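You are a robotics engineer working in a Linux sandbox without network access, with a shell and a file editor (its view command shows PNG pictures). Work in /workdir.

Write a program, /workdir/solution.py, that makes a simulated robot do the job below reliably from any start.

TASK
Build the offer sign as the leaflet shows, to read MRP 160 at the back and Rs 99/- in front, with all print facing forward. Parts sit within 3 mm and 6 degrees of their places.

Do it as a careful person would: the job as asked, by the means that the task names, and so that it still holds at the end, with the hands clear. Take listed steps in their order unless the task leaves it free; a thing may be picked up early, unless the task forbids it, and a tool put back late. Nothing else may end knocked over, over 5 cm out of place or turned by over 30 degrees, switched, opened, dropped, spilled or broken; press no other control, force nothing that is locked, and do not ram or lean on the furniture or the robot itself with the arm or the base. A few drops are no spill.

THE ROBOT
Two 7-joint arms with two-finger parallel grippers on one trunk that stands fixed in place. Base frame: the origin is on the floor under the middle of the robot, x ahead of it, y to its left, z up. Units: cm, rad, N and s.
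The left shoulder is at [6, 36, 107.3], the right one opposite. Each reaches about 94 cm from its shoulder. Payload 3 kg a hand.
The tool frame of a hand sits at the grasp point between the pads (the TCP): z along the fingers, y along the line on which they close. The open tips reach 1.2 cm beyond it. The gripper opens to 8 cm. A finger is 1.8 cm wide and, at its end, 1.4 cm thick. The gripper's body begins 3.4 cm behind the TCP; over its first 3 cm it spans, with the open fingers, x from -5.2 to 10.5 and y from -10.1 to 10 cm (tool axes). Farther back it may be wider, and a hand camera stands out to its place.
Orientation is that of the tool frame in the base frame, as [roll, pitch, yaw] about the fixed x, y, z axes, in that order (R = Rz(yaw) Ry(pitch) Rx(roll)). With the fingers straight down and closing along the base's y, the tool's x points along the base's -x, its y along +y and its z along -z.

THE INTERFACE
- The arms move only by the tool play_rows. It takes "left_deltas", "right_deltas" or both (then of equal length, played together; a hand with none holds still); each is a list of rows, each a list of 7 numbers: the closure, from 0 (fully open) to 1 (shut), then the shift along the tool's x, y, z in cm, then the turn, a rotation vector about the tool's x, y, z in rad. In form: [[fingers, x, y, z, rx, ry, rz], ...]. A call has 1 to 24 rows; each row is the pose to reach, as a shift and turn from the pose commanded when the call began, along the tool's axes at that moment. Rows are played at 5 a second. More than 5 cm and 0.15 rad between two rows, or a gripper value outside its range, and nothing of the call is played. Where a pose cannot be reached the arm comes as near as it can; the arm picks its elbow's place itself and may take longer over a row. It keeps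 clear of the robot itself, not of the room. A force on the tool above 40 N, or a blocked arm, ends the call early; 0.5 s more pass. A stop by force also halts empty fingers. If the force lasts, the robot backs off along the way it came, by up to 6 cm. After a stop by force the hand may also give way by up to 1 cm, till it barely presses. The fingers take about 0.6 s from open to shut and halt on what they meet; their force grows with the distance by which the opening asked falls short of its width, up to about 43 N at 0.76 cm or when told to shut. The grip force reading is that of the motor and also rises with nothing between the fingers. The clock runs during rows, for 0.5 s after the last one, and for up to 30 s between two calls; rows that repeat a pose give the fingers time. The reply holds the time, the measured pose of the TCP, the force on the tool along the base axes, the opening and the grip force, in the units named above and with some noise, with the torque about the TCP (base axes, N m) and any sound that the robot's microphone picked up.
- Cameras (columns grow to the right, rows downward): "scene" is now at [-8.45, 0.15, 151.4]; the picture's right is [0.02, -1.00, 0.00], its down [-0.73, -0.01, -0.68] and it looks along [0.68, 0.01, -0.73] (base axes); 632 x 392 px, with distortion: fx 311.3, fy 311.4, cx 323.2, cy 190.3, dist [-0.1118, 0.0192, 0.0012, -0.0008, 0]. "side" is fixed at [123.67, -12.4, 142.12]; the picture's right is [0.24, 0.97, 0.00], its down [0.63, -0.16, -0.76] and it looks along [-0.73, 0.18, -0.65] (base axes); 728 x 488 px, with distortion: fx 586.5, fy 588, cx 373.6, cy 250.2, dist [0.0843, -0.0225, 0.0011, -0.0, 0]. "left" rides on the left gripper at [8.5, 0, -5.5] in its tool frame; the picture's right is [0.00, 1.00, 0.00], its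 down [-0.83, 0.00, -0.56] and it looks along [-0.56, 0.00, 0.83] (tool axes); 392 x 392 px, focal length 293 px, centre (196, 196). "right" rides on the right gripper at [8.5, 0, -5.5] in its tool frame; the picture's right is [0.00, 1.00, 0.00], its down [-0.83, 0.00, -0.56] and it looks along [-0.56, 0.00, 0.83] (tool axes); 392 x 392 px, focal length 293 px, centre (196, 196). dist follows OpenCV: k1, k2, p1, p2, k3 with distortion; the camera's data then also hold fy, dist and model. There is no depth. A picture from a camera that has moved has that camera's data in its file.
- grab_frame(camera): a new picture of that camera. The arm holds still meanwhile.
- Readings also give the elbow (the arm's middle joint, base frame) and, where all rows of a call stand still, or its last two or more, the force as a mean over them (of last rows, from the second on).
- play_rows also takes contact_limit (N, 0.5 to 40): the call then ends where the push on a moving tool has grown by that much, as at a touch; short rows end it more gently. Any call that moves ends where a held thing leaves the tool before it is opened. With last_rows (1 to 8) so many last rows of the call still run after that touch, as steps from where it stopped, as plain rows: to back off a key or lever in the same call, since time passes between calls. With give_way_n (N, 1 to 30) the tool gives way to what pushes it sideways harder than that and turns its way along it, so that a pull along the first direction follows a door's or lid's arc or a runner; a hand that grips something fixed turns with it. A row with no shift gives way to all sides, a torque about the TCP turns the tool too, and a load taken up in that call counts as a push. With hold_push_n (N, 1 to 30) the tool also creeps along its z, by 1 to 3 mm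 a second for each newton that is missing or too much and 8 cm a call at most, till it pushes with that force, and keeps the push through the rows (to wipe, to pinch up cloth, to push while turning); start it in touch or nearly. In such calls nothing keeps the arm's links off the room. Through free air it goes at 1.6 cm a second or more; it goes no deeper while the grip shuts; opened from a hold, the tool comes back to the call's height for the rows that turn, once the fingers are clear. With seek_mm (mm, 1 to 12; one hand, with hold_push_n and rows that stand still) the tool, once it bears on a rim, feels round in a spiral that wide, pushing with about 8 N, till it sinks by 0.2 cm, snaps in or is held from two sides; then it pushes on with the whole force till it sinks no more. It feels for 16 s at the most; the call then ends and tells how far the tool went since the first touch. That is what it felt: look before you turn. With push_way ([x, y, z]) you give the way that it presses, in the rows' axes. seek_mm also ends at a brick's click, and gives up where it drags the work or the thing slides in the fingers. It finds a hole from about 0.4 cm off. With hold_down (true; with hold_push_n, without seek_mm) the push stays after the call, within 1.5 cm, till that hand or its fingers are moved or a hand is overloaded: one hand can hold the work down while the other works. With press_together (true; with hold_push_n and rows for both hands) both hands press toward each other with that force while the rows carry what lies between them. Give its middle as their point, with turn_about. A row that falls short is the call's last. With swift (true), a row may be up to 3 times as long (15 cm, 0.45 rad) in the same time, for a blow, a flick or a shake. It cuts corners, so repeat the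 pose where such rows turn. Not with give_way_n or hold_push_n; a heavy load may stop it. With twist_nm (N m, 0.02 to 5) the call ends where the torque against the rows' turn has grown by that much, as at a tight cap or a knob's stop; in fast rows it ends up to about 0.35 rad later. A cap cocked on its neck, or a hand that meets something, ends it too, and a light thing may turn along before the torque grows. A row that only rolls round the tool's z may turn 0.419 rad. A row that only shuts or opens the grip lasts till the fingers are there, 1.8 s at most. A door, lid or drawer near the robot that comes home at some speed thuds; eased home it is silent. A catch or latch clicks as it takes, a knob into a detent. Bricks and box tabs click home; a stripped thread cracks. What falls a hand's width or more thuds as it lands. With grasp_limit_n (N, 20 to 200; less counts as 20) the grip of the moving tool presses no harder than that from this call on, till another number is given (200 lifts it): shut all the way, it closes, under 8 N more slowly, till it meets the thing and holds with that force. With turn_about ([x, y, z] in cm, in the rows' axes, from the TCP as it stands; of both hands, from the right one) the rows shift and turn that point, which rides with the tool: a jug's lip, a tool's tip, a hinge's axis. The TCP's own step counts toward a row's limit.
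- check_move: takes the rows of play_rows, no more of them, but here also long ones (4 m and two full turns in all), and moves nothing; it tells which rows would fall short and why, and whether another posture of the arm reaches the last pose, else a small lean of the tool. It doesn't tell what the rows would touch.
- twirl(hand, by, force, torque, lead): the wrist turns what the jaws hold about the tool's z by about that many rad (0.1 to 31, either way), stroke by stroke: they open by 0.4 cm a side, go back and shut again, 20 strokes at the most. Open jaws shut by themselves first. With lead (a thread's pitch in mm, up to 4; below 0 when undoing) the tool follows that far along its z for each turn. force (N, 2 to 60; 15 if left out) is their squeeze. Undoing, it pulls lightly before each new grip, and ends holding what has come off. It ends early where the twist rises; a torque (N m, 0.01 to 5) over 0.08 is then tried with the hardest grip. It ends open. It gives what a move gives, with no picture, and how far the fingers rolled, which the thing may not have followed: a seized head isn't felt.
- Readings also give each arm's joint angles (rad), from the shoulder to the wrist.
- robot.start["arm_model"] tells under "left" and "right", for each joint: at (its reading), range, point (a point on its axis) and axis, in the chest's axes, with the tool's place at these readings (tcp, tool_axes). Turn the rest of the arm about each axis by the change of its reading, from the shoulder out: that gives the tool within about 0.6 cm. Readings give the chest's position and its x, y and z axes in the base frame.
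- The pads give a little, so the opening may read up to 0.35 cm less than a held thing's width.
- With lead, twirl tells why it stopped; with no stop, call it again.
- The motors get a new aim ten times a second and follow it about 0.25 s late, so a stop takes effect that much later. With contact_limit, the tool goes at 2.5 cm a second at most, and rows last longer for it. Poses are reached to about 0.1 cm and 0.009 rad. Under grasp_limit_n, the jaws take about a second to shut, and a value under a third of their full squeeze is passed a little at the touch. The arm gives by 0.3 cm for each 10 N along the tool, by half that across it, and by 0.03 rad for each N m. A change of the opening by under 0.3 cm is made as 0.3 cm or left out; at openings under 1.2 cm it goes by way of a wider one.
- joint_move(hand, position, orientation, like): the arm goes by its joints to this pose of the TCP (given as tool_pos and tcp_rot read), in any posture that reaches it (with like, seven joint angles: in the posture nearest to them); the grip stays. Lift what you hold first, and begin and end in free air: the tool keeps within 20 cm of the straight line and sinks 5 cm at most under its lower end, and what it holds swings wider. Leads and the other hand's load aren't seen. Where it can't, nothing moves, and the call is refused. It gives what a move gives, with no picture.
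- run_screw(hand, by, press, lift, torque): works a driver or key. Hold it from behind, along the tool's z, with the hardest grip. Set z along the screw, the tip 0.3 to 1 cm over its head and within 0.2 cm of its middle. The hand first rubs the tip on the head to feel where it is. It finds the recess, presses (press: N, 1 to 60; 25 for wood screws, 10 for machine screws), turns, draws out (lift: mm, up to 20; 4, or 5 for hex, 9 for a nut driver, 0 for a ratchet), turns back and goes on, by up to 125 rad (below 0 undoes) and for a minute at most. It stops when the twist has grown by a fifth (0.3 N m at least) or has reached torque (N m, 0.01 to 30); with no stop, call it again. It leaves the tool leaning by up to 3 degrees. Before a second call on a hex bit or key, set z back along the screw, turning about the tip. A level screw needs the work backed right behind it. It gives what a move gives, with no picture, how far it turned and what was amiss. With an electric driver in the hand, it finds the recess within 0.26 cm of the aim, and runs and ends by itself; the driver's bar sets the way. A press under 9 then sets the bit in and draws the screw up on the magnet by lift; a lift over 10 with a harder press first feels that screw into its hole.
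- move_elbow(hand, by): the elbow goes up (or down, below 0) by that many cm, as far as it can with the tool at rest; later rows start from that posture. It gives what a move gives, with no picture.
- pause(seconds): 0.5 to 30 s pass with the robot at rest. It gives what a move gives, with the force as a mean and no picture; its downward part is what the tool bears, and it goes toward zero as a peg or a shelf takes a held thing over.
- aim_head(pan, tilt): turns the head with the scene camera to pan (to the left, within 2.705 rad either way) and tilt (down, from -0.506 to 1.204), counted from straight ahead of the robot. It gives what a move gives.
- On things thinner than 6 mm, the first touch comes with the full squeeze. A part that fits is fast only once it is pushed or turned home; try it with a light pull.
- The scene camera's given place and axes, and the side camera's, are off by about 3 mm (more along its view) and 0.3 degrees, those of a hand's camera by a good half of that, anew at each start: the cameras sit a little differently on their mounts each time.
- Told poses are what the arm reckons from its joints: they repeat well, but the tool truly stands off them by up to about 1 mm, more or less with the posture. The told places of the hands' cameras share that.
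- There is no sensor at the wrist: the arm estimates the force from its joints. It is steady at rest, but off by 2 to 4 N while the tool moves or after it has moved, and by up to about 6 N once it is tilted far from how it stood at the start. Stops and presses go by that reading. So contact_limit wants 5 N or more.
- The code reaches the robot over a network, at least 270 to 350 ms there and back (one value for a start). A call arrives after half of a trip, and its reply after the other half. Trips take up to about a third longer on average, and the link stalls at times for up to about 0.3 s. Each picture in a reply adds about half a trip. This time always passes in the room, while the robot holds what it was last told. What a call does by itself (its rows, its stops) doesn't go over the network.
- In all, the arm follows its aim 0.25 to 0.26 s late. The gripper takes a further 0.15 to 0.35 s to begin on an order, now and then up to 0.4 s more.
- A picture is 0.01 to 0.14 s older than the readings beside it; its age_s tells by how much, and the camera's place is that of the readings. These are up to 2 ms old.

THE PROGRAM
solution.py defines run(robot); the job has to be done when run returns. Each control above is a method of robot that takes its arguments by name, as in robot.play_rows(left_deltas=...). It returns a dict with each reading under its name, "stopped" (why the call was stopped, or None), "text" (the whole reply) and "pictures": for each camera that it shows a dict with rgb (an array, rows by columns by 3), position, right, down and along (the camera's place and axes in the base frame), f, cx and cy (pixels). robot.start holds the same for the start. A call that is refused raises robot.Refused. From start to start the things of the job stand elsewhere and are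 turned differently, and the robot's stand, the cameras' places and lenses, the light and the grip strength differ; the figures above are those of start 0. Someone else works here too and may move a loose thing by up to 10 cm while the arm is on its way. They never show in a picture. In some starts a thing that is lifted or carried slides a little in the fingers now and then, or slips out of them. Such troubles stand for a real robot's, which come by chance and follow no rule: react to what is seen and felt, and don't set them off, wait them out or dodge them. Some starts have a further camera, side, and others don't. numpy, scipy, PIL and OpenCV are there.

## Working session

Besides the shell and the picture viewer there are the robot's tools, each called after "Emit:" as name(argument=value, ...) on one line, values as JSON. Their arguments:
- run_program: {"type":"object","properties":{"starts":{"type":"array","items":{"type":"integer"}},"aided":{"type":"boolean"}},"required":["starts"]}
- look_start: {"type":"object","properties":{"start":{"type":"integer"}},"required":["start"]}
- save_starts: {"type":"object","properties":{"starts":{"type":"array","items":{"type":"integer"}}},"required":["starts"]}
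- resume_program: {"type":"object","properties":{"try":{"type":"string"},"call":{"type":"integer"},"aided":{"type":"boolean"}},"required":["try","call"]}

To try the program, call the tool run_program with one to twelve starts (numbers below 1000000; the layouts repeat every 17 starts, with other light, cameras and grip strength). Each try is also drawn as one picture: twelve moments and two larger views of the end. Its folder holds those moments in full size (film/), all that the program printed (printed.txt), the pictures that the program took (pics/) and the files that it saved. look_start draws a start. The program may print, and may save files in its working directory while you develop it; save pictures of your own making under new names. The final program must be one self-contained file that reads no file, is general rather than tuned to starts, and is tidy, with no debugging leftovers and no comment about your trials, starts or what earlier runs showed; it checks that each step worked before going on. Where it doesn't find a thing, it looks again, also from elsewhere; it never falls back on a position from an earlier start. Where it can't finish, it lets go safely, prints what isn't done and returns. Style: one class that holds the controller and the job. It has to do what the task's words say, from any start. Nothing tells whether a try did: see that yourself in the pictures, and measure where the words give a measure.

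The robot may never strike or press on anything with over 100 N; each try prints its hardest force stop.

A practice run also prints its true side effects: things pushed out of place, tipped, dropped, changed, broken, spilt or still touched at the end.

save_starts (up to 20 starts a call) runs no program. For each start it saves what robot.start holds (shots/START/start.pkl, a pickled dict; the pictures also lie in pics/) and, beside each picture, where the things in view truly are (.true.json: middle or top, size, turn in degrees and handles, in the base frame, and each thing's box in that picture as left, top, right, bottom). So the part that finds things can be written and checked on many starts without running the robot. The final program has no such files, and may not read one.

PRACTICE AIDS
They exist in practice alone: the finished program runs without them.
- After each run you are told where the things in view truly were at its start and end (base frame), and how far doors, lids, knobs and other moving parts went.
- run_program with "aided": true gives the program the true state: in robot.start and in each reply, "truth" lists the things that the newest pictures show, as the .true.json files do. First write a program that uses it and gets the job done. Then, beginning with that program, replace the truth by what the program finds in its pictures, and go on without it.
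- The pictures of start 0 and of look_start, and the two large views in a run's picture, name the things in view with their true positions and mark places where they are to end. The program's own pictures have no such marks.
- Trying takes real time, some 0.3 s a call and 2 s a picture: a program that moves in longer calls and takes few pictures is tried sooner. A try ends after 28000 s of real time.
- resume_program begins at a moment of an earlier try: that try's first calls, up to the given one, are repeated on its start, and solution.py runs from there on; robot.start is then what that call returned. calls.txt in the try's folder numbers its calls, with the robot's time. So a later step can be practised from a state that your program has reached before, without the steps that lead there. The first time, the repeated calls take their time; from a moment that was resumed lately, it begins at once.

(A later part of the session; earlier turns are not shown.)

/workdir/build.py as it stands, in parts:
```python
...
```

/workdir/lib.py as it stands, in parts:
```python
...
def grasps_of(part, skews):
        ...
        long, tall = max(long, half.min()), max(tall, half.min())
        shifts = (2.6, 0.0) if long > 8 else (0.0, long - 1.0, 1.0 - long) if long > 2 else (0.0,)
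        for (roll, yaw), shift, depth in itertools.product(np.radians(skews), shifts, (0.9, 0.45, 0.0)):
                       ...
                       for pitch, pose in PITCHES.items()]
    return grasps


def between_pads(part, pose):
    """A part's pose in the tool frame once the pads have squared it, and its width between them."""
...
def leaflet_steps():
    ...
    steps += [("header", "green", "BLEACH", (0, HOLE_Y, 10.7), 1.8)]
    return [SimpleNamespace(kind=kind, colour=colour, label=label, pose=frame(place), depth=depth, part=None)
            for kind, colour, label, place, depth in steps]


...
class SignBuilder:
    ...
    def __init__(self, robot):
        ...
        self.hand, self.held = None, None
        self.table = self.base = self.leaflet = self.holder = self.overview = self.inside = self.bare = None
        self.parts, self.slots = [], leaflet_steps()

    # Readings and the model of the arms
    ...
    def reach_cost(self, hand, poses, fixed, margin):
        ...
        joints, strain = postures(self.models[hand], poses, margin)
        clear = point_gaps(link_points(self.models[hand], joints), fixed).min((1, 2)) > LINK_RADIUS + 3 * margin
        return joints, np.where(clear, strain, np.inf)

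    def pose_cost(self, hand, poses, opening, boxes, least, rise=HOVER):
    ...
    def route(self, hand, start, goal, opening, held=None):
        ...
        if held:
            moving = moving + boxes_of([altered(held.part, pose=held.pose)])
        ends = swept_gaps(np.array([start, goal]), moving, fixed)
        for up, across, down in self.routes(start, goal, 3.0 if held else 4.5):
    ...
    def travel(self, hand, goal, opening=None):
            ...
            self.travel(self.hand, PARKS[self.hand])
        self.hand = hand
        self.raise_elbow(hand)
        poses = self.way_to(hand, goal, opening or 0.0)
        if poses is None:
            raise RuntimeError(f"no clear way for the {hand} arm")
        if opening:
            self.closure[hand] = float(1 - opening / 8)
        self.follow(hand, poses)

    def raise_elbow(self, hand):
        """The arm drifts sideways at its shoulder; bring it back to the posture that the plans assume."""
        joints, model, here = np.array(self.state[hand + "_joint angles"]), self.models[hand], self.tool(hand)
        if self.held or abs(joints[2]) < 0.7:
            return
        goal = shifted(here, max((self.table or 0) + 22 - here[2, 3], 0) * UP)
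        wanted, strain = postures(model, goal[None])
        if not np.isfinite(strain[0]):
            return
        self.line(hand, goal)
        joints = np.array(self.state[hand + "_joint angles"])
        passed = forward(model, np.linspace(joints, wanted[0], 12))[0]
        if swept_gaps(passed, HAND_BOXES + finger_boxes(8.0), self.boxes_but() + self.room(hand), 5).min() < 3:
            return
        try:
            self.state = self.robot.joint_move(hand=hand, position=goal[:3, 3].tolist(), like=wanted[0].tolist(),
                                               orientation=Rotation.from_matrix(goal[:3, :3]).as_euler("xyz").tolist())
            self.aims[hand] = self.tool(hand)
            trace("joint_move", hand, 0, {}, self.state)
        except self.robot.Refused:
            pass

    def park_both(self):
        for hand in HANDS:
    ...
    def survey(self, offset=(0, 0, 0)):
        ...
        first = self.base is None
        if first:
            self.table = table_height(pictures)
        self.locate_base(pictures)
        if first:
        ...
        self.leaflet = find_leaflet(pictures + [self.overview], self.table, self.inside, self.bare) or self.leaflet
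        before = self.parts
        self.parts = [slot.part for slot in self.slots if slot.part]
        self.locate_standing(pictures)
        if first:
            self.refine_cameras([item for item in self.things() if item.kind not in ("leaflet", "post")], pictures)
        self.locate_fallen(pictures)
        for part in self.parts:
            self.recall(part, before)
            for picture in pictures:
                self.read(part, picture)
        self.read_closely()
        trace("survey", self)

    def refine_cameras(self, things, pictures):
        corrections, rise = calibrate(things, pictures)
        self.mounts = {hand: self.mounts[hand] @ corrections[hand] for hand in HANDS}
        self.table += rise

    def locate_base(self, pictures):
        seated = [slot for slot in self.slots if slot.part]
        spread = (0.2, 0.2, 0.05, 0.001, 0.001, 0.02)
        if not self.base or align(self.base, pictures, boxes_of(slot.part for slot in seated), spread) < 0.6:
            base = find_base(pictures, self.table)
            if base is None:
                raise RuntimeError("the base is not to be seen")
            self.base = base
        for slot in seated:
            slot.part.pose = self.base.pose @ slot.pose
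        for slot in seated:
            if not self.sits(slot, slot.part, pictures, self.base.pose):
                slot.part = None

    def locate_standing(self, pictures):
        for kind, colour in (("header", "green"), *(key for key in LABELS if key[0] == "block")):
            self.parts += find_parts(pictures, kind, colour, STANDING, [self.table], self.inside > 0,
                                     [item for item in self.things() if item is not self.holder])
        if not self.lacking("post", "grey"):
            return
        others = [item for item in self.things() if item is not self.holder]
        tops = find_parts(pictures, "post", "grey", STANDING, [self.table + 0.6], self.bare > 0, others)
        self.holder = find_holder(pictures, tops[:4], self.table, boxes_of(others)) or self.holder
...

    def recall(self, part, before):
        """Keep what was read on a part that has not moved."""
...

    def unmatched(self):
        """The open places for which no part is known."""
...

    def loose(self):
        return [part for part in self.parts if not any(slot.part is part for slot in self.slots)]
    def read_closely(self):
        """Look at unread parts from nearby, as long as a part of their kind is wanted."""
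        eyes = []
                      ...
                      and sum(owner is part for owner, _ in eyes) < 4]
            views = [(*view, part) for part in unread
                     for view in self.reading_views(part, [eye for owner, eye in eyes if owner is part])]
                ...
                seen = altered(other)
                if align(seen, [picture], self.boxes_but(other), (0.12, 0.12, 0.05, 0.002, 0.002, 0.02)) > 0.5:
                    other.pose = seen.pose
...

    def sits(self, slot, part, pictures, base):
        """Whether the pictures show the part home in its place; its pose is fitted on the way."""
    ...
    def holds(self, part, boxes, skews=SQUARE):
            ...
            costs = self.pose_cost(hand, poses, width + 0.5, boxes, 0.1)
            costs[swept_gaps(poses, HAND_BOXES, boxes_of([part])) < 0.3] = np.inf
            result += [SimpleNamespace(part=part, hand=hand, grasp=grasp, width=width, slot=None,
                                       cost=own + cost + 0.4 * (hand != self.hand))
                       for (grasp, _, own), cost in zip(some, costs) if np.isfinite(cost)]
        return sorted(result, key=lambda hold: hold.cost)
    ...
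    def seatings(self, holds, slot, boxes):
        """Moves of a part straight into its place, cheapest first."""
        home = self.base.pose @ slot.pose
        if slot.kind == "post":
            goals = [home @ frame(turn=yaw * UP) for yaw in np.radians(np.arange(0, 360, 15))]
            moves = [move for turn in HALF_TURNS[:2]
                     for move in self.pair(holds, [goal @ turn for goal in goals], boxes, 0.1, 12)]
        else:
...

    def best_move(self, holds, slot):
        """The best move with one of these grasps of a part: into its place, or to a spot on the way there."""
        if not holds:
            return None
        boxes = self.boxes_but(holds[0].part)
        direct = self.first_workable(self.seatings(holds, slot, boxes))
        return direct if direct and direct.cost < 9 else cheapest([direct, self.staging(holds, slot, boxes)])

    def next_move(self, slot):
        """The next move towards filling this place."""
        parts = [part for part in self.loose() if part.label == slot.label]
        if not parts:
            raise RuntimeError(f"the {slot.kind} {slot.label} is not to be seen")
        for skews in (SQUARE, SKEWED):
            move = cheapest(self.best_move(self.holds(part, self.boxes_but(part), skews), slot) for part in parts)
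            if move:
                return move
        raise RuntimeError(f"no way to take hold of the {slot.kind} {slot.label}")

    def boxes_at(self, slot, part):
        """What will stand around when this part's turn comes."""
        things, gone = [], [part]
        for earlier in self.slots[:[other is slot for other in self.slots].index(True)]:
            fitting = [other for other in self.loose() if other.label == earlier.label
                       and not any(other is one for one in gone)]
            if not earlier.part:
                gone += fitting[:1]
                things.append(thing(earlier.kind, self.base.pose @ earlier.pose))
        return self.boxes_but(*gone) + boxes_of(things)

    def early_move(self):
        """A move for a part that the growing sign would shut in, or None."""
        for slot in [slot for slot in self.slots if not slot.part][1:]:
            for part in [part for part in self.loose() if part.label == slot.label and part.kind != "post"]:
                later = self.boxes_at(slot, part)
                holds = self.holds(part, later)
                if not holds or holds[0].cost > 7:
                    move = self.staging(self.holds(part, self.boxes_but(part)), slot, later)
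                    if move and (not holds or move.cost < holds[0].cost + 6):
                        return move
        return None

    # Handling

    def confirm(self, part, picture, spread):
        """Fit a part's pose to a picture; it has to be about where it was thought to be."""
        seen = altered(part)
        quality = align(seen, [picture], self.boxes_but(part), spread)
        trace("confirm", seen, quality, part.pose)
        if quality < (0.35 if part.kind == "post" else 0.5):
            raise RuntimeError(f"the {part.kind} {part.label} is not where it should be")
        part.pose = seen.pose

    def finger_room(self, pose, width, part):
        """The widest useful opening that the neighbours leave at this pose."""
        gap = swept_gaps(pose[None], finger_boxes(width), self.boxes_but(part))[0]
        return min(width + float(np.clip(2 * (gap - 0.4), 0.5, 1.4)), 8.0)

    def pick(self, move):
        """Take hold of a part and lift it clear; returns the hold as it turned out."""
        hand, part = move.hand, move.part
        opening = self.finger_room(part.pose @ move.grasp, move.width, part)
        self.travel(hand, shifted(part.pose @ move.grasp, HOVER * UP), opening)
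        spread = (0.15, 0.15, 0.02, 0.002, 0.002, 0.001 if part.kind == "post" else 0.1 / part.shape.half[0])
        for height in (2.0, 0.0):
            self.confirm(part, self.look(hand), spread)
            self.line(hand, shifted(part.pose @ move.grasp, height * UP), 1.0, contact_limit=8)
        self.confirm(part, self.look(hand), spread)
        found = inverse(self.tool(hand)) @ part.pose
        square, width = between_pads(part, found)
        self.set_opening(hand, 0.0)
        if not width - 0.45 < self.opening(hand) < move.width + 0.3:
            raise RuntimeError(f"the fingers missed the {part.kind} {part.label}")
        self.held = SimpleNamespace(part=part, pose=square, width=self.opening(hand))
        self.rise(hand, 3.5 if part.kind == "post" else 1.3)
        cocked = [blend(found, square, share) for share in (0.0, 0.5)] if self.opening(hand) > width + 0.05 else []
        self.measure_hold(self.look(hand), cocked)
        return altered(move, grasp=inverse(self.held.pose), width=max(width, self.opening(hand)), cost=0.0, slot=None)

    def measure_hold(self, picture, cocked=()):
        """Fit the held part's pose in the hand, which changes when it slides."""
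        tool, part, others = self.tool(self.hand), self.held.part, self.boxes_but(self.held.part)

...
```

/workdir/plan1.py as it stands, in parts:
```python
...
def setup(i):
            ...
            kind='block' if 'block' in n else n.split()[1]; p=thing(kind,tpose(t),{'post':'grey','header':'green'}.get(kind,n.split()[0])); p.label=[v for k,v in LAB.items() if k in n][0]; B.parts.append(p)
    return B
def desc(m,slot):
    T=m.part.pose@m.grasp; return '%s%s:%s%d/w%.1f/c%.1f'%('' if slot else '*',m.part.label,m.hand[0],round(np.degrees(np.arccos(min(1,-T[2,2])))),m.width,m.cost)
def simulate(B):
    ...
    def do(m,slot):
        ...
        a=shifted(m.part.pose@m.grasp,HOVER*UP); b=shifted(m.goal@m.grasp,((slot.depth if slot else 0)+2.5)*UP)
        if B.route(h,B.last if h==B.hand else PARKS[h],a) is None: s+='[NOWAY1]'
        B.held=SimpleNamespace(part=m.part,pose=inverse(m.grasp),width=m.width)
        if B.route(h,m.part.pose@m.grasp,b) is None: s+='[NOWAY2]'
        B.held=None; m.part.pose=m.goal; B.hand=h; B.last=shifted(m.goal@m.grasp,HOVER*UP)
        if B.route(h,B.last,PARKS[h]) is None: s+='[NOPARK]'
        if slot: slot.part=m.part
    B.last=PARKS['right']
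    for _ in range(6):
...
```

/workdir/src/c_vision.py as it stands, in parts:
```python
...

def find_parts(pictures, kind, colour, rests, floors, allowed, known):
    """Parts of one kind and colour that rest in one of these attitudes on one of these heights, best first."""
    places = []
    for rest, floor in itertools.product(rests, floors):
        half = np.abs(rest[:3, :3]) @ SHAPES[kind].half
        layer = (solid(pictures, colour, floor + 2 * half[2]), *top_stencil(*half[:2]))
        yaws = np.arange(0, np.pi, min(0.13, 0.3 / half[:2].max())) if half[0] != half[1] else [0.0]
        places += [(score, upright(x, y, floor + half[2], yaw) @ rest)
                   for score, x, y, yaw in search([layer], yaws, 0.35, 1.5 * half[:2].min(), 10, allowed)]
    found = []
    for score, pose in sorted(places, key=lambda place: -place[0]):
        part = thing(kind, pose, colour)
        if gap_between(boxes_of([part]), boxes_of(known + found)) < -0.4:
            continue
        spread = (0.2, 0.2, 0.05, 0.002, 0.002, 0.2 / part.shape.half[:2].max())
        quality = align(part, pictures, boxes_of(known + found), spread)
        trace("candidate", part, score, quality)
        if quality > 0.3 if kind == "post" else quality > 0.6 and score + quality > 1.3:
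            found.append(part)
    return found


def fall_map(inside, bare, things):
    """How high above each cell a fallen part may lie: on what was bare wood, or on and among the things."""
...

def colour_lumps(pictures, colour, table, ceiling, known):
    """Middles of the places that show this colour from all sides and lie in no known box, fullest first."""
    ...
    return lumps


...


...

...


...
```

View /workdir/v/a.png

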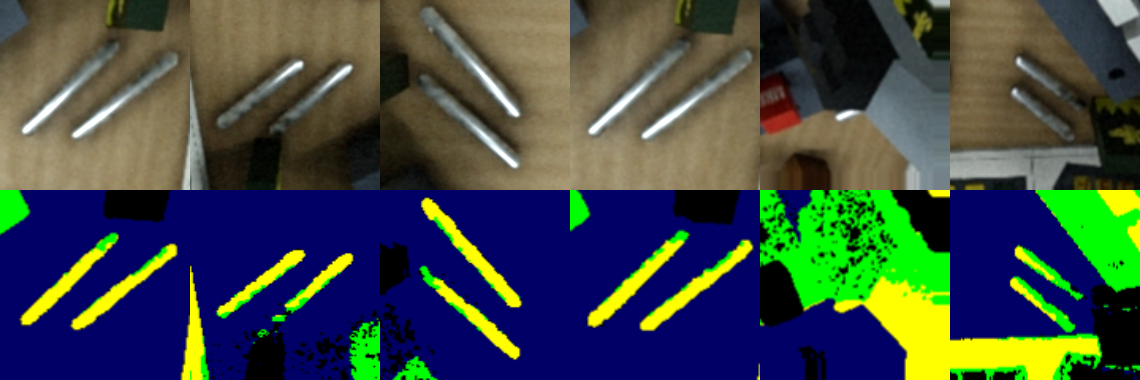

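```bash
cd /workdir && python - <<'E'
from ed import *
# vision
between(V,'def find_parts(','def fall_map(','''def find_parts(pictures, kind, colour, rests, floors, allowed, known):
    """Parts of one kind and colour that rest in one of these attitudes on one of these heights, best first."""
    places = []
    for rest, floor in itertools.product(rests, floors):
        half = np.abs(rest[:3, :3]) @ SHAPES[kind].half
        layer = (solid(pictures, colour, floor + max(2 * half[2] - 0.4 * (half[2] < 0.7), 0)), *top_stencil(*half[:2]))
        yaws = np.arange(0, np.pi, min(0.13, 0.3 / half[:2].max())) if half[0] != half[1] else [0.0]
        places += [(score, upright(x, y, floor + half[2], yaw) @ rest, half[:2].max())
                   for score, x, y, yaw in search([layer], yaws, 0.35, 1.5 * half[:2].min(), 10, allowed)]
    found = []
    for score, pose, reach in sorted(places, key=lambda place: -place[0]):
        part = thing(kind, pose, colour)
        if gap_between(boxes_of([part]), boxes_of(known + found)) < -0.4:
            continue
        slide = 0.4 if reach > 4 else 0.2
        quality = align(part, pictures, boxes_of(known + found), (slide, slide, 0.05, 0.002, 0.002, 0.2 / reach))
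        trace("candidate", part, score, quality)
        if quality > 0.3 if reach < 1 else score + quality > 1.1 if kind == "post" else min(quality, score + quality - 0.7) > 0.6:
            found.append(part)
    return found


''')
between(V,'def colour_lumps(','def settled(','''def colour_lumps(pictures, colour, table, ceiling, known):
    """The places that show this colour from all sides and lie in no known box, as points, the largest first."""
    heights = table + np.arange(0.6, 12, 0.6)
    volume = np.array([solid(pictures, colour, height) * (height < table + ceiling) for height in heights]) > 0.5
    cells = np.argwhere(volume)
    points = np.column_stack([MAP_CORNER + MAP_CELL * cells[:, :0:-1], heights[cells[:, 0]]])
    volume[tuple(cells[point_gaps(points, known).min(1) < 0.4].T)] = False
    numbers = ndimage.label(volume, np.ones((3, 3, 3)))[0][tuple(cells.T)]
    lumps = [points[numbers == number] for number in np.unique(numbers[numbers > 0])]
    return sorted((lump for lump in lumps if len(lump) > 60), key=len, reverse=True)[:3]


def fit_silhouette(pictures, kind, colour, lump, table, solids):
    """Poses of any attitude at a lump that cover the colour in all pictures, with their scores, best first."""
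    half, random, centre = SHAPES[kind].half, np.random.default_rng(0), lump.mean(0)
    eyes, rays, shown = [], [], []
    for picture in pictures:
        points = centre + random.uniform(-1, 1, (700, 2)) @ picture.pose[:3, :2].T * (1.3 * half.max() + 1.5)
        pixels, eye = project(picture, points), picture.pose[:3, 3]
        keep = in_frame(picture, pixels) & (sample(picture.free, pixels[None])[0] > 0.5) & ~hidden(eye, points, solids)
        eyes += [eye] * keep.sum()
        rays += list(points[keep] - eye)
        shown += list(sample(picture.masks[colour], pixels[None])[0][keep] > 0.5)
    eyes, rays = np.array(eyes, np.float32).reshape(-1, 3), np.array(rays, np.float32).reshape(-1, 3)
    main = np.linalg.eigh(np.cov(lump.T))[1][:, np.argsort(np.argsort(half))]
    along = Rotation.from_matrix(main * np.linalg.det(main))
    turns, places = Rotation.concatenate([along] * 20 + [Rotation.random(20, random)]), np.tile(centre, (40, 1))
    for scatter in (1.0, 1.0, 0.7, 0.7, 0.5, 0.5, 0.3, 0.3, 0.2, 0.1, 0.05):
        noise = scatter * random.normal(size=(6, 40, 6)) * (np.arange(6) > 0)[:, None, None]
        levers = np.hypot(np.roll(half, 1), np.roll(half, 2))
        turns = Rotation.concatenate([turns * Rotation.from_rotvec(1.5 * step[:, 3:] / levers) for step in noise])
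        places, axes = (places + 0.6 * noise[..., :3]).reshape(-1, 3), turns.as_matrix().astype(np.float32)
        places[:, 2] = np.maximum(places[:, 2], table + np.abs(axes[:, 2]) @ half - 0.2)
        slopes = 1 / (rays @ axes + 1e-9)
        middle, spread = (places[:, None].astype(np.float32) - eyes) @ axes * slopes, np.abs(slopes) * half
        hits = (middle - spread).max(2) < (middle + spread).min(2)
        gains = hits @ np.where(shown, 1.0, -1.0)
        best = np.argsort(-gains)[:40]
        turns, places, scores = turns[best], places[best], gains[best] / np.maximum(hits[best].sum(1), 20)
    return [(score, frame(place, turn)) for score, place, turn in zip(scores, places, turns.as_rotvec())]


''')
between(V,'def find_fallen(','def find_holder(','''def find_fallen(pictures, kind, colour, floors, ceiling, known):
    """Parts of one kind and colour besides the known things: those flat on the table, then those in any attitude."""
    found = find_parts(pictures, kind, colour, LYING[:1 if kind == "post" else 3:2], floors[:1], ceiling > 0, known)
    alike = boxes_of(item for item in known + found if item.colour == colour or item.kind == "leaflet"
                     or item.kind == "post" and colour == "white" or item.kind != "holder" and colour == "grey")
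    pictures = [without(picture, alike, 0.3) for picture in pictures]
    for picture in pictures if colour in ("white", "grey") else ():
        picture.free *= cv2.warpPerspective((ceiling > 0).astype(np.float32), map_warp(picture, floors[0]),
                                            picture.free.shape[::-1])
    for lump in colour_lumps(pictures, colour, floors[0], ceiling, boxes_of(known + found)):
        others, fits = boxes_of(known + found), []
        for score, pose in fit_silhouette(pictures, kind, colour, lump, floors[0], others)[::8]:
            part = thing(kind, pose, colour)
            align(part, pictures, others, (0.2, 0.2, 0.2, *[0.25 / part.shape.half.max()] * 3))
            part.pose = settled(part, floors)
            fits.append((align(part, pictures, others, leeway(part)), score, part))
        quality, score, part = max(fits, key=lambda fit: fit[0])
        trace("candidate", part, score, quality)
        if quality > 0.6 and score > 0.4 and gap_between(boxes_of([part]), others) > -0.4:
            found.append(part)
    return found


''')
# grasps
between(D,'        shifts = (2.6, 0.0)','    return grasps','''        shifts = (((2.6, 0.0), (0.0, 0.6), (long - 1.5, 3.0), (1.5 - long, 3.0)) if long > 8 else
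                  ((0.0, 0.0), (long - 1.0, 0.6), (1.0 - long, 0.6)) if long > 2 else ((0.0, 0.0),))
        depths = (1.5, 0.9, 0.3) if tall > 3 else (0.9, 0.45, 0.0) if tall > 0.8 else (-0.2, -0.45)
        for (roll, yaw), (shift, price), depth in itertools.product(np.radians(skews), shifts, depths):
            skewed = inverse(part.pose) @ level @ upright(shift, 0, depth - tall, yaw) @ frame(turn=(roll, 0, 0))
            slack = 2.4 * abs(roll) + 1.8 * abs(yaw)
            cost = depths[0] - depth + price + 0.4 * width + 4 * slack
            grasps += [(skewed @ pose, round(width + slack, 2), cost + (pitch / 20) ** 2 + abs(pitch) / 30)
                       for pitch, pose in PITCHES.items()]
''')
sub(D,'def between_pads(','''def way_back(part, tool):
    """The steepest direction in which open fingers can leave a part."""
    line = tool[:3, 1] if part.kind == "post" else part.pose[:3, np.argmax(np.abs(tool[:3, 1] @ part.pose[:3, :3]))]
    return unit(UP - line[2] * line)


def between_pads(''')

# job
sub(J,'''    return [SimpleNamespace(kind=kind, colour=colour, label=label, pose=frame(place), depth=depth, part=None)
            for kind, colour, label, place, depth in steps]
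''','''    return [slot_of(*step) for step in steps]


def slot_of(kind, colour, label, place, depth, owner=None):
    return SimpleNamespace(kind=kind, colour=colour, label=label, pose=frame(place), depth=depth, owner=owner, part=None)


def holes_of(holder):
    return [slot_of("post", "grey", "post", (0, y, 3.85), 2.4, holder) for y in (-2.4, 2.4)] if holder else []


def home_of(slot):
    return slot.owner.pose @ slot.pose


def name_of(item):
    return f"{item.colour} block {item.label or ''}".strip() if item.kind == "block" else item.kind
''')
sub(J,'''        self.table = self.base = self.leaflet = self.holder = self.overview = self.inside = self.bare = None
        self.parts, self.slots = [], leaflet_steps()
''','''        self.table = self.base = self.leaflet = self.holder = self.overview = None
        self.inside = self.bare = self.ceiling = None
        self.parts, self.slots, self.stands, self.failed = [], leaflet_steps(), {}, []
''')
sub(J,'''        clear = point_gaps(link_points(self.models[hand], joints), fixed).min((1, 2)) > LINK_RADIUS + 3 * margin
        return joints, np.where(clear, strain, np.inf)
''','''        links = link_points(self.models[hand], joints)
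        clear = point_gaps(links, fixed).min((1, 2)) > LINK_RADIUS + 3 * margin
        swing = links[:, 0, 1] + 18 * np.abs(np.sin(joints[:, 1]))
        return joints, np.where(clear, strain + 0.3 * np.maximum(swing - 43, 0), np.inf)
''')
sub(J,'''            moving = moving + boxes_of([altered(held.part, pose=held.pose)])
''','''            sagged = shifted(held.pose, -0.8 * start[2, :3])
            moving = moving + boxes_of(altered(held.part, pose=pose) for pose in (held.pose, sagged))
''')
between(J,'        self.hand = hand\n        self.raise_elbow','    def park_both','''        self.hand = hand
        self.unwind(hand)
        poses = self.way_to(hand, goal, opening or 0.0)
        if poses is None:
            raise RuntimeError(f"no clear way for the {hand} arm")
        if opening:
            self.closure[hand] = float(1 - opening / 8)
        for part in np.array_split(np.array(poses), len(poses) // 11 + 1):
            self.raise_elbow(hand)
            self.follow(hand, list(part))

    def raise_elbow(self, hand):
        """The elbow drifts sideways as the hand turns; bring it back up, where the plans assume it."""
        joints = self.state[hand + "_joint angles"]
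        if abs(joints[2] * np.sin(joints[1])) > 0.2:
            self.state = self.robot.move_elbow(hand=hand, by=10)
            trace("play", hand, 0, "elbow", self.state)

    def unwind(self, hand):
        """Bring an empty arm that has wound itself into another posture back to the one that the plans assume."""
        joints, model, here = np.array(self.state[hand + "_joint angles"]), self.models[hand], self.tool(hand)
        if self.held or np.abs(joints - postures(model, here[None])[0]).max() < 1.2:
            return
        self.rise(hand, (self.table or 80) + 32 - here[2, 3], 4.5)
        goal = shifted(PARKS[hand], self.tool(hand)[:3, 3] - PARKS[hand][:3, 3])
        self.state = self.robot.joint_move(hand=hand, position=goal[:3, 3].tolist(),
                                           orientation=Rotation.from_matrix(goal[:3, :3]).as_euler("xyz").tolist(),
                                           like=postures(model, goal[None])[0][0].tolist())
        self.aims[hand] = self.tool(hand)
        trace("joint_move", hand, 0, {}, self.state)

''')
between(J,'        before = self.parts\n','    def recall(','''        before = self.parts
        self.parts = [slot.part for slot in self.slots if slot.part]
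        self.locate_standing(pictures)
        if first:
            self.refine_cameras([item for item in self.things() if item.kind not in ("leaflet", "post")], pictures)
            self.ceiling = fall_map(self.inside, self.bare, [item for item in self.things() if item is not self.leaflet])
        else:
            self.locate_fallen(pictures)
        for part in self.parts:
            self.recall(part, before)
            for picture in pictures:
                self.read(part, picture)
        self.read_closely()
        for part in self.loose():
            for slot in self.slots:
                distance, angle = apart(part.pose, home_of(slot))
                if not slot.part and part.label == slot.label and distance < 0.4 and angle < 0.1:
                    slot.part = part
            if part.label and part.pose[2, 2] > 0.99:
                self.stands[part.label] = part.pose
        trace("survey", self)

    def refine_cameras(self, things, pictures):
        corrections, rise = calibrate(things, pictures)
        self.mounts = {hand: self.mounts[hand] @ corrections[hand] for hand in HANDS}
        self.table += rise

    def move_base(self, pose):
        """Note where the base stands now, and with it all that sits in it."""
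        self.base.pose = upright(*pose[:2, 3], self.table + 2.9, yaw_of(pose))
        for slot in self.slots:
            slot.owner = self.base
            if slot.part:
                slot.part.pose = home_of(slot)

    def locate_base(self, pictures):
        seated = [slot for slot in self.slots if slot.part]
        spread = (0.2, 0.2, 0.05, 0.001, 0.001, 0.02)
        if not self.base or align(self.base, pictures, boxes_of(slot.part for slot in seated), spread) < 0.6:
            base = find_base(pictures, self.table)
            if base is None:
                raise RuntimeError("the base is not to be seen")
            self.table = self.table if self.base else base.pose[2, 3] - 2.9
            self.base = base
        self.move_base(self.base.pose)
        for slot in seated:
            if not self.sits(slot, slot.part, pictures, self.base.pose):
                slot.part = None

    def locate_standing(self, pictures):
        for kind, colour in (("header", "green"), *(key for key in LABELS if key[0] == "block")):
            self.parts += find_parts(pictures, kind, colour, STANDING, [self.table], self.inside > 0,
                                     [item for item in self.things() if item is not self.holder])
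        if all(slot.part for slot in self.slots if slot.kind == "post"):
            return
        others = [item for item in self.things() if item is not self.holder]
        tops = find_parts(pictures, "post", "grey", STANDING, [self.table + 0.6], self.bare > 0, others)
        self.holder = find_holder(pictures, tops[:4], self.table, boxes_of(others)) or self.holder
        self.locate_in(holes_of(self.holder), pictures)

    def locate_in(self, slots, pictures):
        """Add the parts that stand in these places."""
        for slot in slots:
            part = thing(slot.kind, home_of(slot), slot.colour)
            top = carry(part.pose, part.shape.half * UP)
            if (gap_between(boxes_of([part]), boxes_of(self.parts)) > -0.4
                    and map_value(votes(pictures, slot.colour, top[2])[0], top) > 0.4
                    and self.sits(slot, part, pictures, slot.owner.pose)):
                self.parts.append(part)

    def locate_fallen(self, pictures):
        """Add the parts that were dropped or knocked over, wherever they came to rest."""
        self.locate_in([slot for slot in self.slots if not slot.part], pictures)
        floors = [self.table + 2.9 + top for top in (-2.9, *(top for _, top in ROWS))]
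        ceiling = np.maximum(self.ceiling, fall_map(self.inside, 0 * self.bare, [self.base]))
        posts = sum(part.kind == "post" for part in self.parts)
        for kind, colour in [("header", "green")] + [("post", "grey")] * (posts < 2) + list(LABELS)[:-1]:
            self.parts += find_fallen(pictures, kind, colour, floors, ceiling, self.things())

''')
sub(J,'''        if first:
            self.table = self.base.pose[2, 3] - 2.9
            self.refine_cameras([self.base], pictures)''','''        if first:
            self.refine_cameras([self.base], pictures)''')
between(J,'    def unmatched(','    def loose(','')
between(J,'        """Look at unread parts from nearby','            views = [(*view','''        """Look at unread parts from nearby."""
        eyes = []
        for _ in range(24):
            unread = [part for part in self.parts if not part.label and sum(owner is part for owner, _ in eyes) < 4]
''')
sub(J,'if align(seen, [picture], self.boxes_but(other), (0.12, 0.12, 0.05, 0.002, 0.002, 0.02)) > 0.5:','if align(seen, [picture], self.boxes_but(other), leeway(other)) > 0.5:')
between(J,'    def sits(',None,'''    def sits(self, slot, part, pictures, owner):
        """Whether the pictures show the part home in its place, given the pose of the thing that has the place."""
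        seen = altered(part, pose=owner @ slot.pose)
        turn = 0.001 if part.kind == "post" else 0.015
        quality = align(seen, pictures, self.boxes_but(part), (0.08, 0.08, 0.4, 0.015, 0.015, turn))
        distance, angle = apart(seen.pose, owner @ slot.pose)
        trace("sits", seen, quality, owner @ slot.pose)
        return quality > 0.45 and distance < 0.35 and angle < 0.08

''')

# planning
sub(P,'''            costs[swept_gaps(poses, HAND_BOXES, boxes_of([part])) < 0.3] = np.inf
''','''            costs[swept_gaps(poses, HAND_BOXES, boxes_of([part])) < 0.3] = np.inf
            for other, pose in self.failed:
                costs += 2 * (other == hand) * (length((poses - pose)[:, :3].reshape(-1, 12)) < 0.8)
''')
sub(P,'        home = self.base.pose @ slot.pose\n','        home = home_of(slot)\n')
sub(P,'''            moves = [move for turn in HALF_TURNS[:2]
                     for move in self.pair(holds, [goal @ turn for goal in goals], boxes, 0.1, 12)]''','''            moves = [move for turn in HALF_TURNS[:2]
                     for move in self.pair(holds, [goal @ turn for goal in goals], boxes, 0.1, 12, (0.0, 1.2))]''')
between(P,'    def best_move(','    def boxes_at(','''    def best_move(self, holds, slot):
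        """The best move with one of these grasps of a part: into its place, or to a spot on the way there."""
        if not holds:
            return None
        boxes = self.boxes_but(holds[0].part)
        direct = self.first_workable(self.seatings(holds, slot, boxes))
        if slot.kind == "post" or direct and direct.cost < 9:
            return direct
        return cheapest([direct, self.staging(holds, slot, boxes)])

    def aside(self, holds):
        """A move that sets a part down in the open: upright if that can be, else on its side, else as it lies."""
        if not holds:
            return None
        part = holds[0].part
        boxes, lying = self.boxes_but(part), [rest_of(part.pose)]
        if part.kind == "post":
            holes = [hole for hole in holes_of(self.holder)
                     if all(other is part or apart(other.pose, home_of(hole))[0] > 1 for other in self.parts)]
            options = [*(self.seatings(holds, hole, boxes) for hole in holes),
                       self.set_downs(holds, lying) if abs(part.pose[2, 2]) < 0.7 else []]
        else:
            options = (self.set_downs(holds, rests) for rests in (STANDING, LYING[:2], lying))
        return next(filter(None, map(self.first_workable, options)), None)

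    def next_move(self, slot):
        """The next move towards filling this place; parts that lie on the base go first."""
        strays = [part for part in self.loose()
                  if gap_between(boxes_of([part]), boxes_of([self.base])) < 0.3 and np.abs(part.pose[2, 3] - self.table) > 2.6]
        parts = (strays or [part for part in self.loose() if part.label == slot.label]
                 or [part for part in self.loose() if not part.label and part.colour == slot.colour])
        if not parts:
            raise RuntimeError(f"the {name_of(slot)} is not to be seen")
        for skews in (SQUARE, SKEWED):
            holds = [self.holds(part, self.boxes_but(part), skews) for part in parts]
            move = (cheapest(self.best_move(some, slot) for some, part in zip(holds, parts) if part.label == slot.label)
                    or cheapest(self.aside(some) for some, part in zip(holds, parts) if not self.stands_free(part)))
            if move:
                return move
        raise RuntimeError(f"no way to take hold of the {name_of(parts[0])}")

    def stands_free(self, part):
        """Whether a part is read and stands upright where it was laid out, so that setting it aside gains nothing."""
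        return bool(part.label) and part.pose[2, 2] > 0.99 and part.pose[2, 3] < self.table + part.shape.half[2] + 1

''')
sub(P,'things.append(thing(earlier.kind, self.base.pose @ earlier.pose))','things.append(thing(earlier.kind, home_of(earlier)))')
sub(P,'''            for part in [part for part in self.loose() if part.label == slot.label and part.kind != "post"]:
''','''            for part in [part for part in self.loose() if part.label == slot.label and self.stands_free(part)]:
''')
sub(P,'''        for slot in [slot for slot in self.slots if not slot.part][1:]:
''','''        for slot in [slot for slot in self.slots if not slot.part and slot.kind != "post"][1:]:
''')

# handling
open(H,'w').write('''    # Handling

    def confirm(self, part, picture):
        """Fit a part's pose to a picture; it has to be about where it was thought to be."""
        seen = altered(part)
        quality = align(seen, [picture], self.boxes_but(part), leeway(part))
        trace("confirm", seen, quality, part.pose)
        if quality < (0.4 if part.kind == "post" else 0.5):
            raise RuntimeError(f"the {name_of(part)} is not where it should be")
        part.pose = seen.pose

    def finger_room(self, pose, width, part):
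        """The widest useful opening that the neighbours leave at this pose."""
        gap = swept_gaps(pose[None], finger_boxes(width), self.boxes_but(part))[0]
        return min(width + float(np.clip(2 * (gap - 0.4), 0.5, 1.4)), 8.0)

    def pick(self, move):
        """Take hold of a part and lift it clear; returns the hold as it turned out."""
        hand, part = move.hand, move.part
        opening = self.finger_room(part.pose @ move.grasp, move.width, part)
        back = way_back(part, part.pose @ move.grasp)
        self.travel(hand, shifted(part.pose @ move.grasp, HOVER * back), opening)
        self.confirm(part, self.look(hand))
        self.line(hand, shifted(part.pose @ move.grasp, 2.0 * back), 1.0, contact_limit=8)
        self.confirm(part, self.look(hand))
        goal = part.pose @ move.grasp
        if swept_gaps(goal[None], finger_boxes(opening), [self.table_box()])[0] < 0.5:
            self.touch(hand, shifted(goal, -0.6 * UP), 0.3, 6)
            self.rise(hand, 0.15)
        else:
            self.line(hand, goal, 1.0, contact_limit=8)
        self.confirm(part, self.look(hand))
        found = inverse(self.tool(hand)) @ part.pose
        square, width = between_pads(part, found)
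        self.set_opening(hand, 0.0)
        if not width - 0.45 < self.opening(hand) < move.width + 0.3:
            raise RuntimeError(f"the fingers missed the {name_of(part)}")
        self.held = SimpleNamespace(part=part, pose=square, grasped=square, width=self.opening(hand))
        self.rise(hand, 3.5 if part.kind == "post" and part.pose[2, 2] > 0.7 else 1.3)
        cocked = [blend(found, square, share) for share in (0.0, 0.5)] if self.opening(hand) > width + 0.05 else []
        self.measure_hold(self.look(hand), cocked)
        return self.hold()

    def hold(self):
        """The present grasp, as the plans take it."""
        return SimpleNamespace(part=self.held.part, hand=self.hand, grasp=inverse(self.held.pose),
                               width=self.held.width + 0.1, slot=None, cost=0.0)

    def measure_hold(self, picture, cocked=()):
        """Fit the held part's pose in the hand, which changes when it slides."""
        tool, held, others = self.tool(self.hand), self.held, self.boxes_but(self.held.part)

        def fit(pose, spread, doubt):
            seen = altered(held.part, pose=tool @ pose)
            return align(seen, [picture], others, spread, tool) - doubt, inverse(tool) @ seen.pose

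        fits = [fit(held.grasped, (0.06, 0.04, 0.06, 0.005, 0.015, 0.005), 0.0)]
        fits += [fit(pose, (0.15, 0.1, 0.15, 0.07, 0.05, 0.07), 0.0) for pose in cocked]
        if max(quality for quality, _ in fits) < 0.9:
            down = unit(-tool[2, :3] * (1, 0, 1))
            fits += [fit(shifted(held.grasped, slide * down), (0.2, 0.04, 0.3, 0.005, 0.12, 0.005), 0.08)
                     for slide in (0.0, 0.5, 1.0, 1.5)]
        quality, pose = max(fits, key=lambda fit: fit[0])
        trace("hold", altered(held.part, pose=tool @ pose), [fit[0] for fit in fits], tool @ held.grasped)
        if quality > 0.3:
            held.pose, held.grasped = pose, held.grasped if pose is fits[0][1] else pose

    def owner_in(self, picture, slot):
        """The pose of the thing that has this place, as the picture shows it around the place."""
        seen, boxes = altered(slot.owner), self.boxes_but(slot.owner, self.held and self.held.part)
        if self.held:
            boxes += boxes_of([altered(self.held.part, pose=self.tool(self.hand) @ self.held.pose)])
        pivot = frame(carry(seen.pose, slot.pose[:3, 3] * (1, 1, 0)))
        quality = align(seen, [picture], boxes, (0.12, 0.12, 0.04, 0.001, 0.001, 0.008), pivot)
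        trace("base", seen, quality, slot.owner.pose)
        if quality < 0.4:
            raise RuntimeError(f"the {slot.owner.kind} is not where it should be")
        return seen.pose

    def insert(self, move):
        """Steer the held part over its place by sight and lower it in as far as the hand has room."""
        hand, slot = move.hand, move.slot
        place = inverse(slot.owner.pose) @ move.goal
        for attempt in range(4):
            for _ in range(2):
                picture = self.look(hand)
                self.measure_hold(picture)
                home = self.owner_in(picture, slot) @ place @ inverse(self.held.pose)
                self.line(hand, shifted(home, (slot.depth + 0.5) * UP), 1.0, contact_limit=10)
            shorts = np.arange(-0.1, slot.depth - 0.3, 0.1)
            poses = np.array([shifted(move.goal, short * UP) for short in shorts]) @ inverse(self.held.pose)
            clear = swept_gaps(poses, HAND_BOXES + finger_boxes(self.held.width), self.boxes_but(move.part)) > 0.1
            if not clear.any():
                raise RuntimeError(f"no room for the hand at the place of the {name_of(slot)}")
            goal = shifted(home, shorts[clear.argmax()] * UP)
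            if self.touch(hand, goal, 0.3, 10) > 0.3 and (slot.kind != "post" or attempt > 1):
                trace("blocked", self.tool(hand)[:3, 3] - home[:3, 3])
                self.play(hand, [self.aims[hand]] * 3, hold_push_n=8, seek_mm=3, push_way=(-home[2, :3]).tolist())
            trace("inserted", self.tool(hand)[:3, 3] - home[:3, 3], shorts[clear.argmax()])
            if self.tool(hand)[2, 3] < goal[2, 3] + 0.3:
                return
            self.rise(hand, home[2, 3] + slot.depth + 1.0 - self.aims[hand][2, 3])
        raise RuntimeError(f"the {name_of(slot)} does not go in")

    def lower(self, move):
        """Lower the held part till it bears on the table."""
        self.measure_hold(self.look(move.hand))
        goal = move.goal @ inverse(self.held.pose)
        self.line(move.hand, shifted(goal, 1.0 * UP), 1.0, contact_limit=10)
        self.touch(move.hand, shifted(goal, -0.3 * UP), 0.3, 7)

    def release(self, hand):
        """Open the fingers and draw the hand straight up."""
        part, self.held = self.held and self.held.part, None
        self.set_opening(hand, self.finger_room(self.tool(hand), self.opening(hand), part))
        self.rise(hand, min(HOVER, self.table + 25 - self.tool(hand)[2, 3]))

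    def put(self, move):
        """Bring the held part to the goal of the move, let go and see that it stands there."""
        hand, part, slot = move.hand, move.part, move.slot
        self.travel(hand, over_goal(move) @ inverse(self.held.pose))
        if slot is None:
            self.lower(move)
            part.pose = move.goal
            self.release(hand)
            self.confirm(part, self.look(hand))
            return
        self.insert(move)
        slot.part, part.pose = part, home_of(slot)
        self.release(hand)
        picture = self.look(hand)
        owner = self.owner_in(picture, slot)
        if not self.sits(slot, part, [picture], owner):
            raise RuntimeError(f"the {name_of(slot)} does not sit in its place")
        if slot.owner is self.base:
            self.move_base(owner)

    def carry_out(self, move):
        """Make a move; if the part lies otherwise in the fingers than planned, choose its goal anew."""
        trace("move", move)
        self.failed.append((move.hand, move.part.pose @ move.grasp))
        hold = self.pick(move)
        distance, angle = apart(hold.grasp, move.grasp)
        if not self.workable(altered(move, grasp=hold.grasp)) or distance > 0.5 or angle > 0.08:
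            move = move.slot and self.best_move([hold], move.slot) or self.aside([hold])
            if move is None:
                raise RuntimeError(f"the {name_of(hold.part)} lies badly in the fingers")
            trace("move", move)
        self.put(move)
        self.failed.pop()
        if not move.part.label:
            move.part.evidence = 0 * move.part.evidence
            self.read_closely()

    def free_hand(self):
        """After a setback: set down what the hand holds, and draw the hand back."""
        if self.held:
            move = self.aside([self.hold()])
            self.put(move) if move else self.let_go()
        elif self.hand:
            self.release(self.hand)

    def let_go(self):
        """Lower what the hand holds straight down till it bears on something, and let go of it."""
        here = self.aims[self.hand]
        self.touch(self.hand, shifted(here, (self.table + 1 - here[2, 3]) * UP), 1.0, 7)
        self.release(self.hand)

    # The job

    def assemble(self):
        for _ in self.slots:
            move = self.early_move()
            if move is None:
                break
            self.carry_out(move)
        for slot in self.slots:
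            for _ in range(6):
                if not slot.part:
                    self.carry_out(self.next_move(slot))
            if not slot.part:
                raise RuntimeError(f"the {name_of(slot)} does not get to its place")

    def restore_spares(self):
        """Stand the spare blocks that were knocked over up again where they stood."""
        for part in [part for part in self.loose() if part.kind == "block" and part.pose[2, 2] < 0.9]:
            for _ in range(4):
                boxes, stand = self.boxes_but(part), self.stands.get(part.label)
                holds = self.holds(part, boxes)
                back = stand is not None and self.first_workable(self.pair(holds, [stand], boxes, 0.2, 40))
                move = back or self.aside(holds)
                if move:
                    self.carry_out(move)
                if back or not move:
                    break

    def inspect(self):
        """Look at the finished sign from the front."""
        pictures, yaw = [], yaw_of(self.base.pose)
        for x, turn in ((-7, -0.3), (7, 0.3)):
            goal = viewing(carry(self.base.pose, (x, -13, 27)), yaw + np.pi / 2 + turn, np.radians(60))
            for hand in sorted(HANDS, key=lambda side: side != self.hand):
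                if self.view_from(hand, goal):
                    pictures.append(self.look(hand))
                    break
        for slot in self.slots if pictures else ():
            if not self.sits(slot, slot.part, pictures, self.base.pose):
                raise RuntimeError(f"the {name_of(slot)} does not sit in its place")

    def build(self):
        """Work till the sign stands; after each setback look at everything anew, from other places."""
        for offset in OFFSETS:
            try:
                self.free_hand()
                self.survey(offset)
                self.assemble()
                self.restore_spares()
                self.inspect()
                break
            except (RuntimeError, self.robot.Refused) as setback:
                print(f"Setback: {setback}.")
                trace("setback", setback)
        try:
            if self.held:
                self.let_go()
            if self.hand:
                self.travel(self.hand, PARKS[self.hand], 8.0)
        except (RuntimeError, self.robot.Refused) as setback:
            print(f"The arm is not back at rest: {setback}.")
        missing = [name_of(slot) for slot in self.slots if not slot.part]
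        print(f"Not in place: {', '.join(missing)}." if missing else "The sign is built.")


def run(robot):
    SignBuilder(robot).build()
''')
s=open('src/z_dev.py').read()
s=s.replace("'q' + fmt(st[hand + '_joint angles'], 1),","'q' + fmt(st[hand + '_joint angles'], 1), 'e%.0f' % st[hand + '_elbow'][1],")
open('src/z_dev.py','w').write(s)
s=open('plan1.py').read()
s=s.replace("    return B\n","    B.move_base(B.base.pose)\n    return B\n",1)
s=s.replace("B.route(h,B.last if h==B.hand else PARKS[h],a)","B.route(h,B.last if h==B.hand else PARKS[h],a,m.width+1)").replace("B.route(h,m.part.pose@m.grasp,b)","B.route(h,m.part.pose@m.grasp,b,m.width,B.held)").replace("B.route(h,B.last,PARKS[h])","B.route(h,B.last,PARKS[h],m.width+1)").replace("B.last=shifted(m.goal@m.grasp,HOVER*UP)","B.aims[h]=B.last=shifted(m.goal@m.grasp,HOVER*UP)").replace("B.last=PARKS['right']","B.aims['right']=B.last=PARKS['right']")
open('plan1.py','w').write(s)
E
python build.py sol && (python plan1.py 0 1 2 3 4 5 6 7 8 > p1.txt 2>&1 & python plan1.py 9 10 11 12 13 14 15 16 > p2.txt 2>&1; wait); cat p1.txt p2.txt | sed -E 's/\/w[0-9.]+//g' | cut -c1-260
```

```text
0  MRP:r20/c5.0 1:r0/c0.7 6:r0/c1.6 0:r0/c0.7 Rs:r0/c1.3 9:r0/c4.2 *9:r30/c13.2 9:r0/c3.8 */-:l0/c8.8 /-:r0/c4.4 post:l0/c0.9 post:l10/c1.3 BLEACH:r10/c4.8 t20
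1  MRP:r0/c0.7 1:r0/c0.7 6:r0/c0.7 0:r0/c0.7 Rs:l0/c2.3 9:l0/c5.1 9:r0/c5.2 /-:l0/c4.6 post:l0/c0.5 post:l0/c0.5 BLEACH:r0/c1.8 t8
2  MRP:l10/c3.9 1:l0/c1.2 6:l0/c0.8 *0:r0/c4.2 0:r0/c0.7 Rs:r0/c3.9 9:r0/c3.8 9:r0/c4.4 */-:l10/c12.7 /-:l0/c3.8 post:l0/c0.5 post:l0/c0.9 BLEACH:l10/c7.2 t20
3  MRP:r0/c0.7 1:r0/c1.0 6:l0/c2.5 *0:r10/c5.1 0:r0/c0.7 Rs:l0/c2.2 9:l0/c3.8 9:r0/c4.2 /-:r0/c3.8 post:l0/c0.9 post:l0/c0.5 BLEACH:r0/c2.0 t13
4  MRP:r0/c1.0 1:r0/c1.5 6:r20/c4.3 0:r0/c0.7 Rs:l0/c2.2 9:l0/c3.8 *9:r0/c7.7 9:r0/c3.8 */-:l14/c12.9 /-:r0/c4.2 post:l0/c0.9 post:l0/c0.5 BLEACH:r0/c1.4 t24
5  MRP:l0/c1.1 1:r0/c1.1 6:r0/c0.7 0:l0/c1.5 Rs:l10/c2.7 9:l0/c3.8 *9:l0/c7.2 9:l0/c3.8 */-:l10/c8.9 /-:l0/c3.8 post:l0/c0.5 post:l0/c0.5 BLEACH:r30/c10.6 t26
6  MRP:r0/c0.7 1:l0/c1.1 6:l0/c0.7 0:l0/c1.9 Rs:l0/c1.6 9:r0/c4.2 *9:l0/c7.8 9:l0/c3.8 /-:r0/c4.8 post:l0/c0.9 post:l0/c0.5 BLEACH:l10/c3.1 t16
7  MRP:l0/c1.1 1:r10/c2.5 6:l10/c8.8 0:r0/c1.3 Rs:l0/c1.5 9:r0/c4.2 *9:r0/c6.9 9:r0/c3.8 /-:r0/c3.8 post:l0/c0.9 post:l0/c0.5 BLEACH:r0/c4.4 t17
8  MRP:r0/c0.8 1:l0/c1.4 6:l20/c10.4 0:r0/c1.2 Rs:l0/c2.1 9:l0/c3.8 9:l0/c3.8 /-:l0/c3.8 post:l0/c0.5 post:l0/c0.5 *BLEACH:r20/c11.6 BLEACH:r0/c1.0 t16
9  MRP:r0/c1.1 1:l0/c1.8 6:l20/c4.8 0:l0/c1.9 Rs:r20/c5.0 9:l0/c4.4 *9:r0/c7.7 9:r0/c3.8 /-:l0/c4.4 post:l0/c0.6 post:l0/c0.5 BLEACH:r0/c1.4 t17
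10  MRP:l20/c5.7 1:l0/c0.9 6:r0/c1.1 0:r0/c1.0 Rs:l0/c3.0 9:r0/c4.2 9:r0/c3.8 /-:r0/c3.8 post:l0/c0.9 post:l0/c0.5 BLEACH:r0/c2.7 t7
11  EARLY *6:l20/c9.2 MRP:r0/c1.1 1:r0/c1.1 6:r0/c0.7 0:r0/c1.8 Rs:l0/c4.4 9:l0/c3.8 *9:r0/c7.6 9:r0/c3.8 */-:r0/c7.0 /-:r0/c3.8 post:l0/c0.9 post:l0/c1.1 BLEACH:l10/c2.0 t27
12  MRP:r0/c0.8 1:r0/c0.7 6:r0/c0.7 0:l0/c1.2 Rs:l0/c3.0 9:l0/c4.0 9:r0/c4.2 /-:r0/c3.8 post:r0/c0.6 post:l0/c0.9 BLEACH:r0/c2.3 t8
13  MRP:l0/c1.7 1:l10/c2.5 *6:l0/c4.5 6:l0/c0.7 0:l0/c1.5 Rs:l0/c1.4 9:l0/c3.8 9:l0/c4.1 /-:l0/c3.8 post:l0/c0.6 post:l0/c0.5 BLEACH:r0/c1.4 t13
14  MRP:r10/c2.6 1:l0/c1.1 6:l0/c1.1 0:l20/c4.0 Rs:l0/c1.1 9:r0/c4.2 9:r0/c4.5 */-:l20/c10.4 /-:l0/c3.8 post:l0/c0.5 post:l0/c0.7 BLEACH:l0/c1.3 t12
15  MRP:r0/c2.0 1:r0/c0.7 6:r0/c0.7 0:r0/c0.7 Rs:l10/c2.6 9:r0/c4.4 *9:l10/c11.0 9:r0/c4.2 */-:l10/c10.1 /-:r0/c4.2 post:l0/c0.9 post:l0/c0.5 BLEACH:l0/c1.2 t20
16  MRP:r0/c0.7 1:r0/c0.7 *6:l0/c6.2 6:l0/c0.7 0:l0/c1.3 Rs:l20/c4.5 9:r0/c4.2 *9:r0/c6.9 9:r0/c3.8 /-:r0/c3.8 post:l0/c0.9 post:l10/c1.4 BLEACH:r0/c1.4 t22
```

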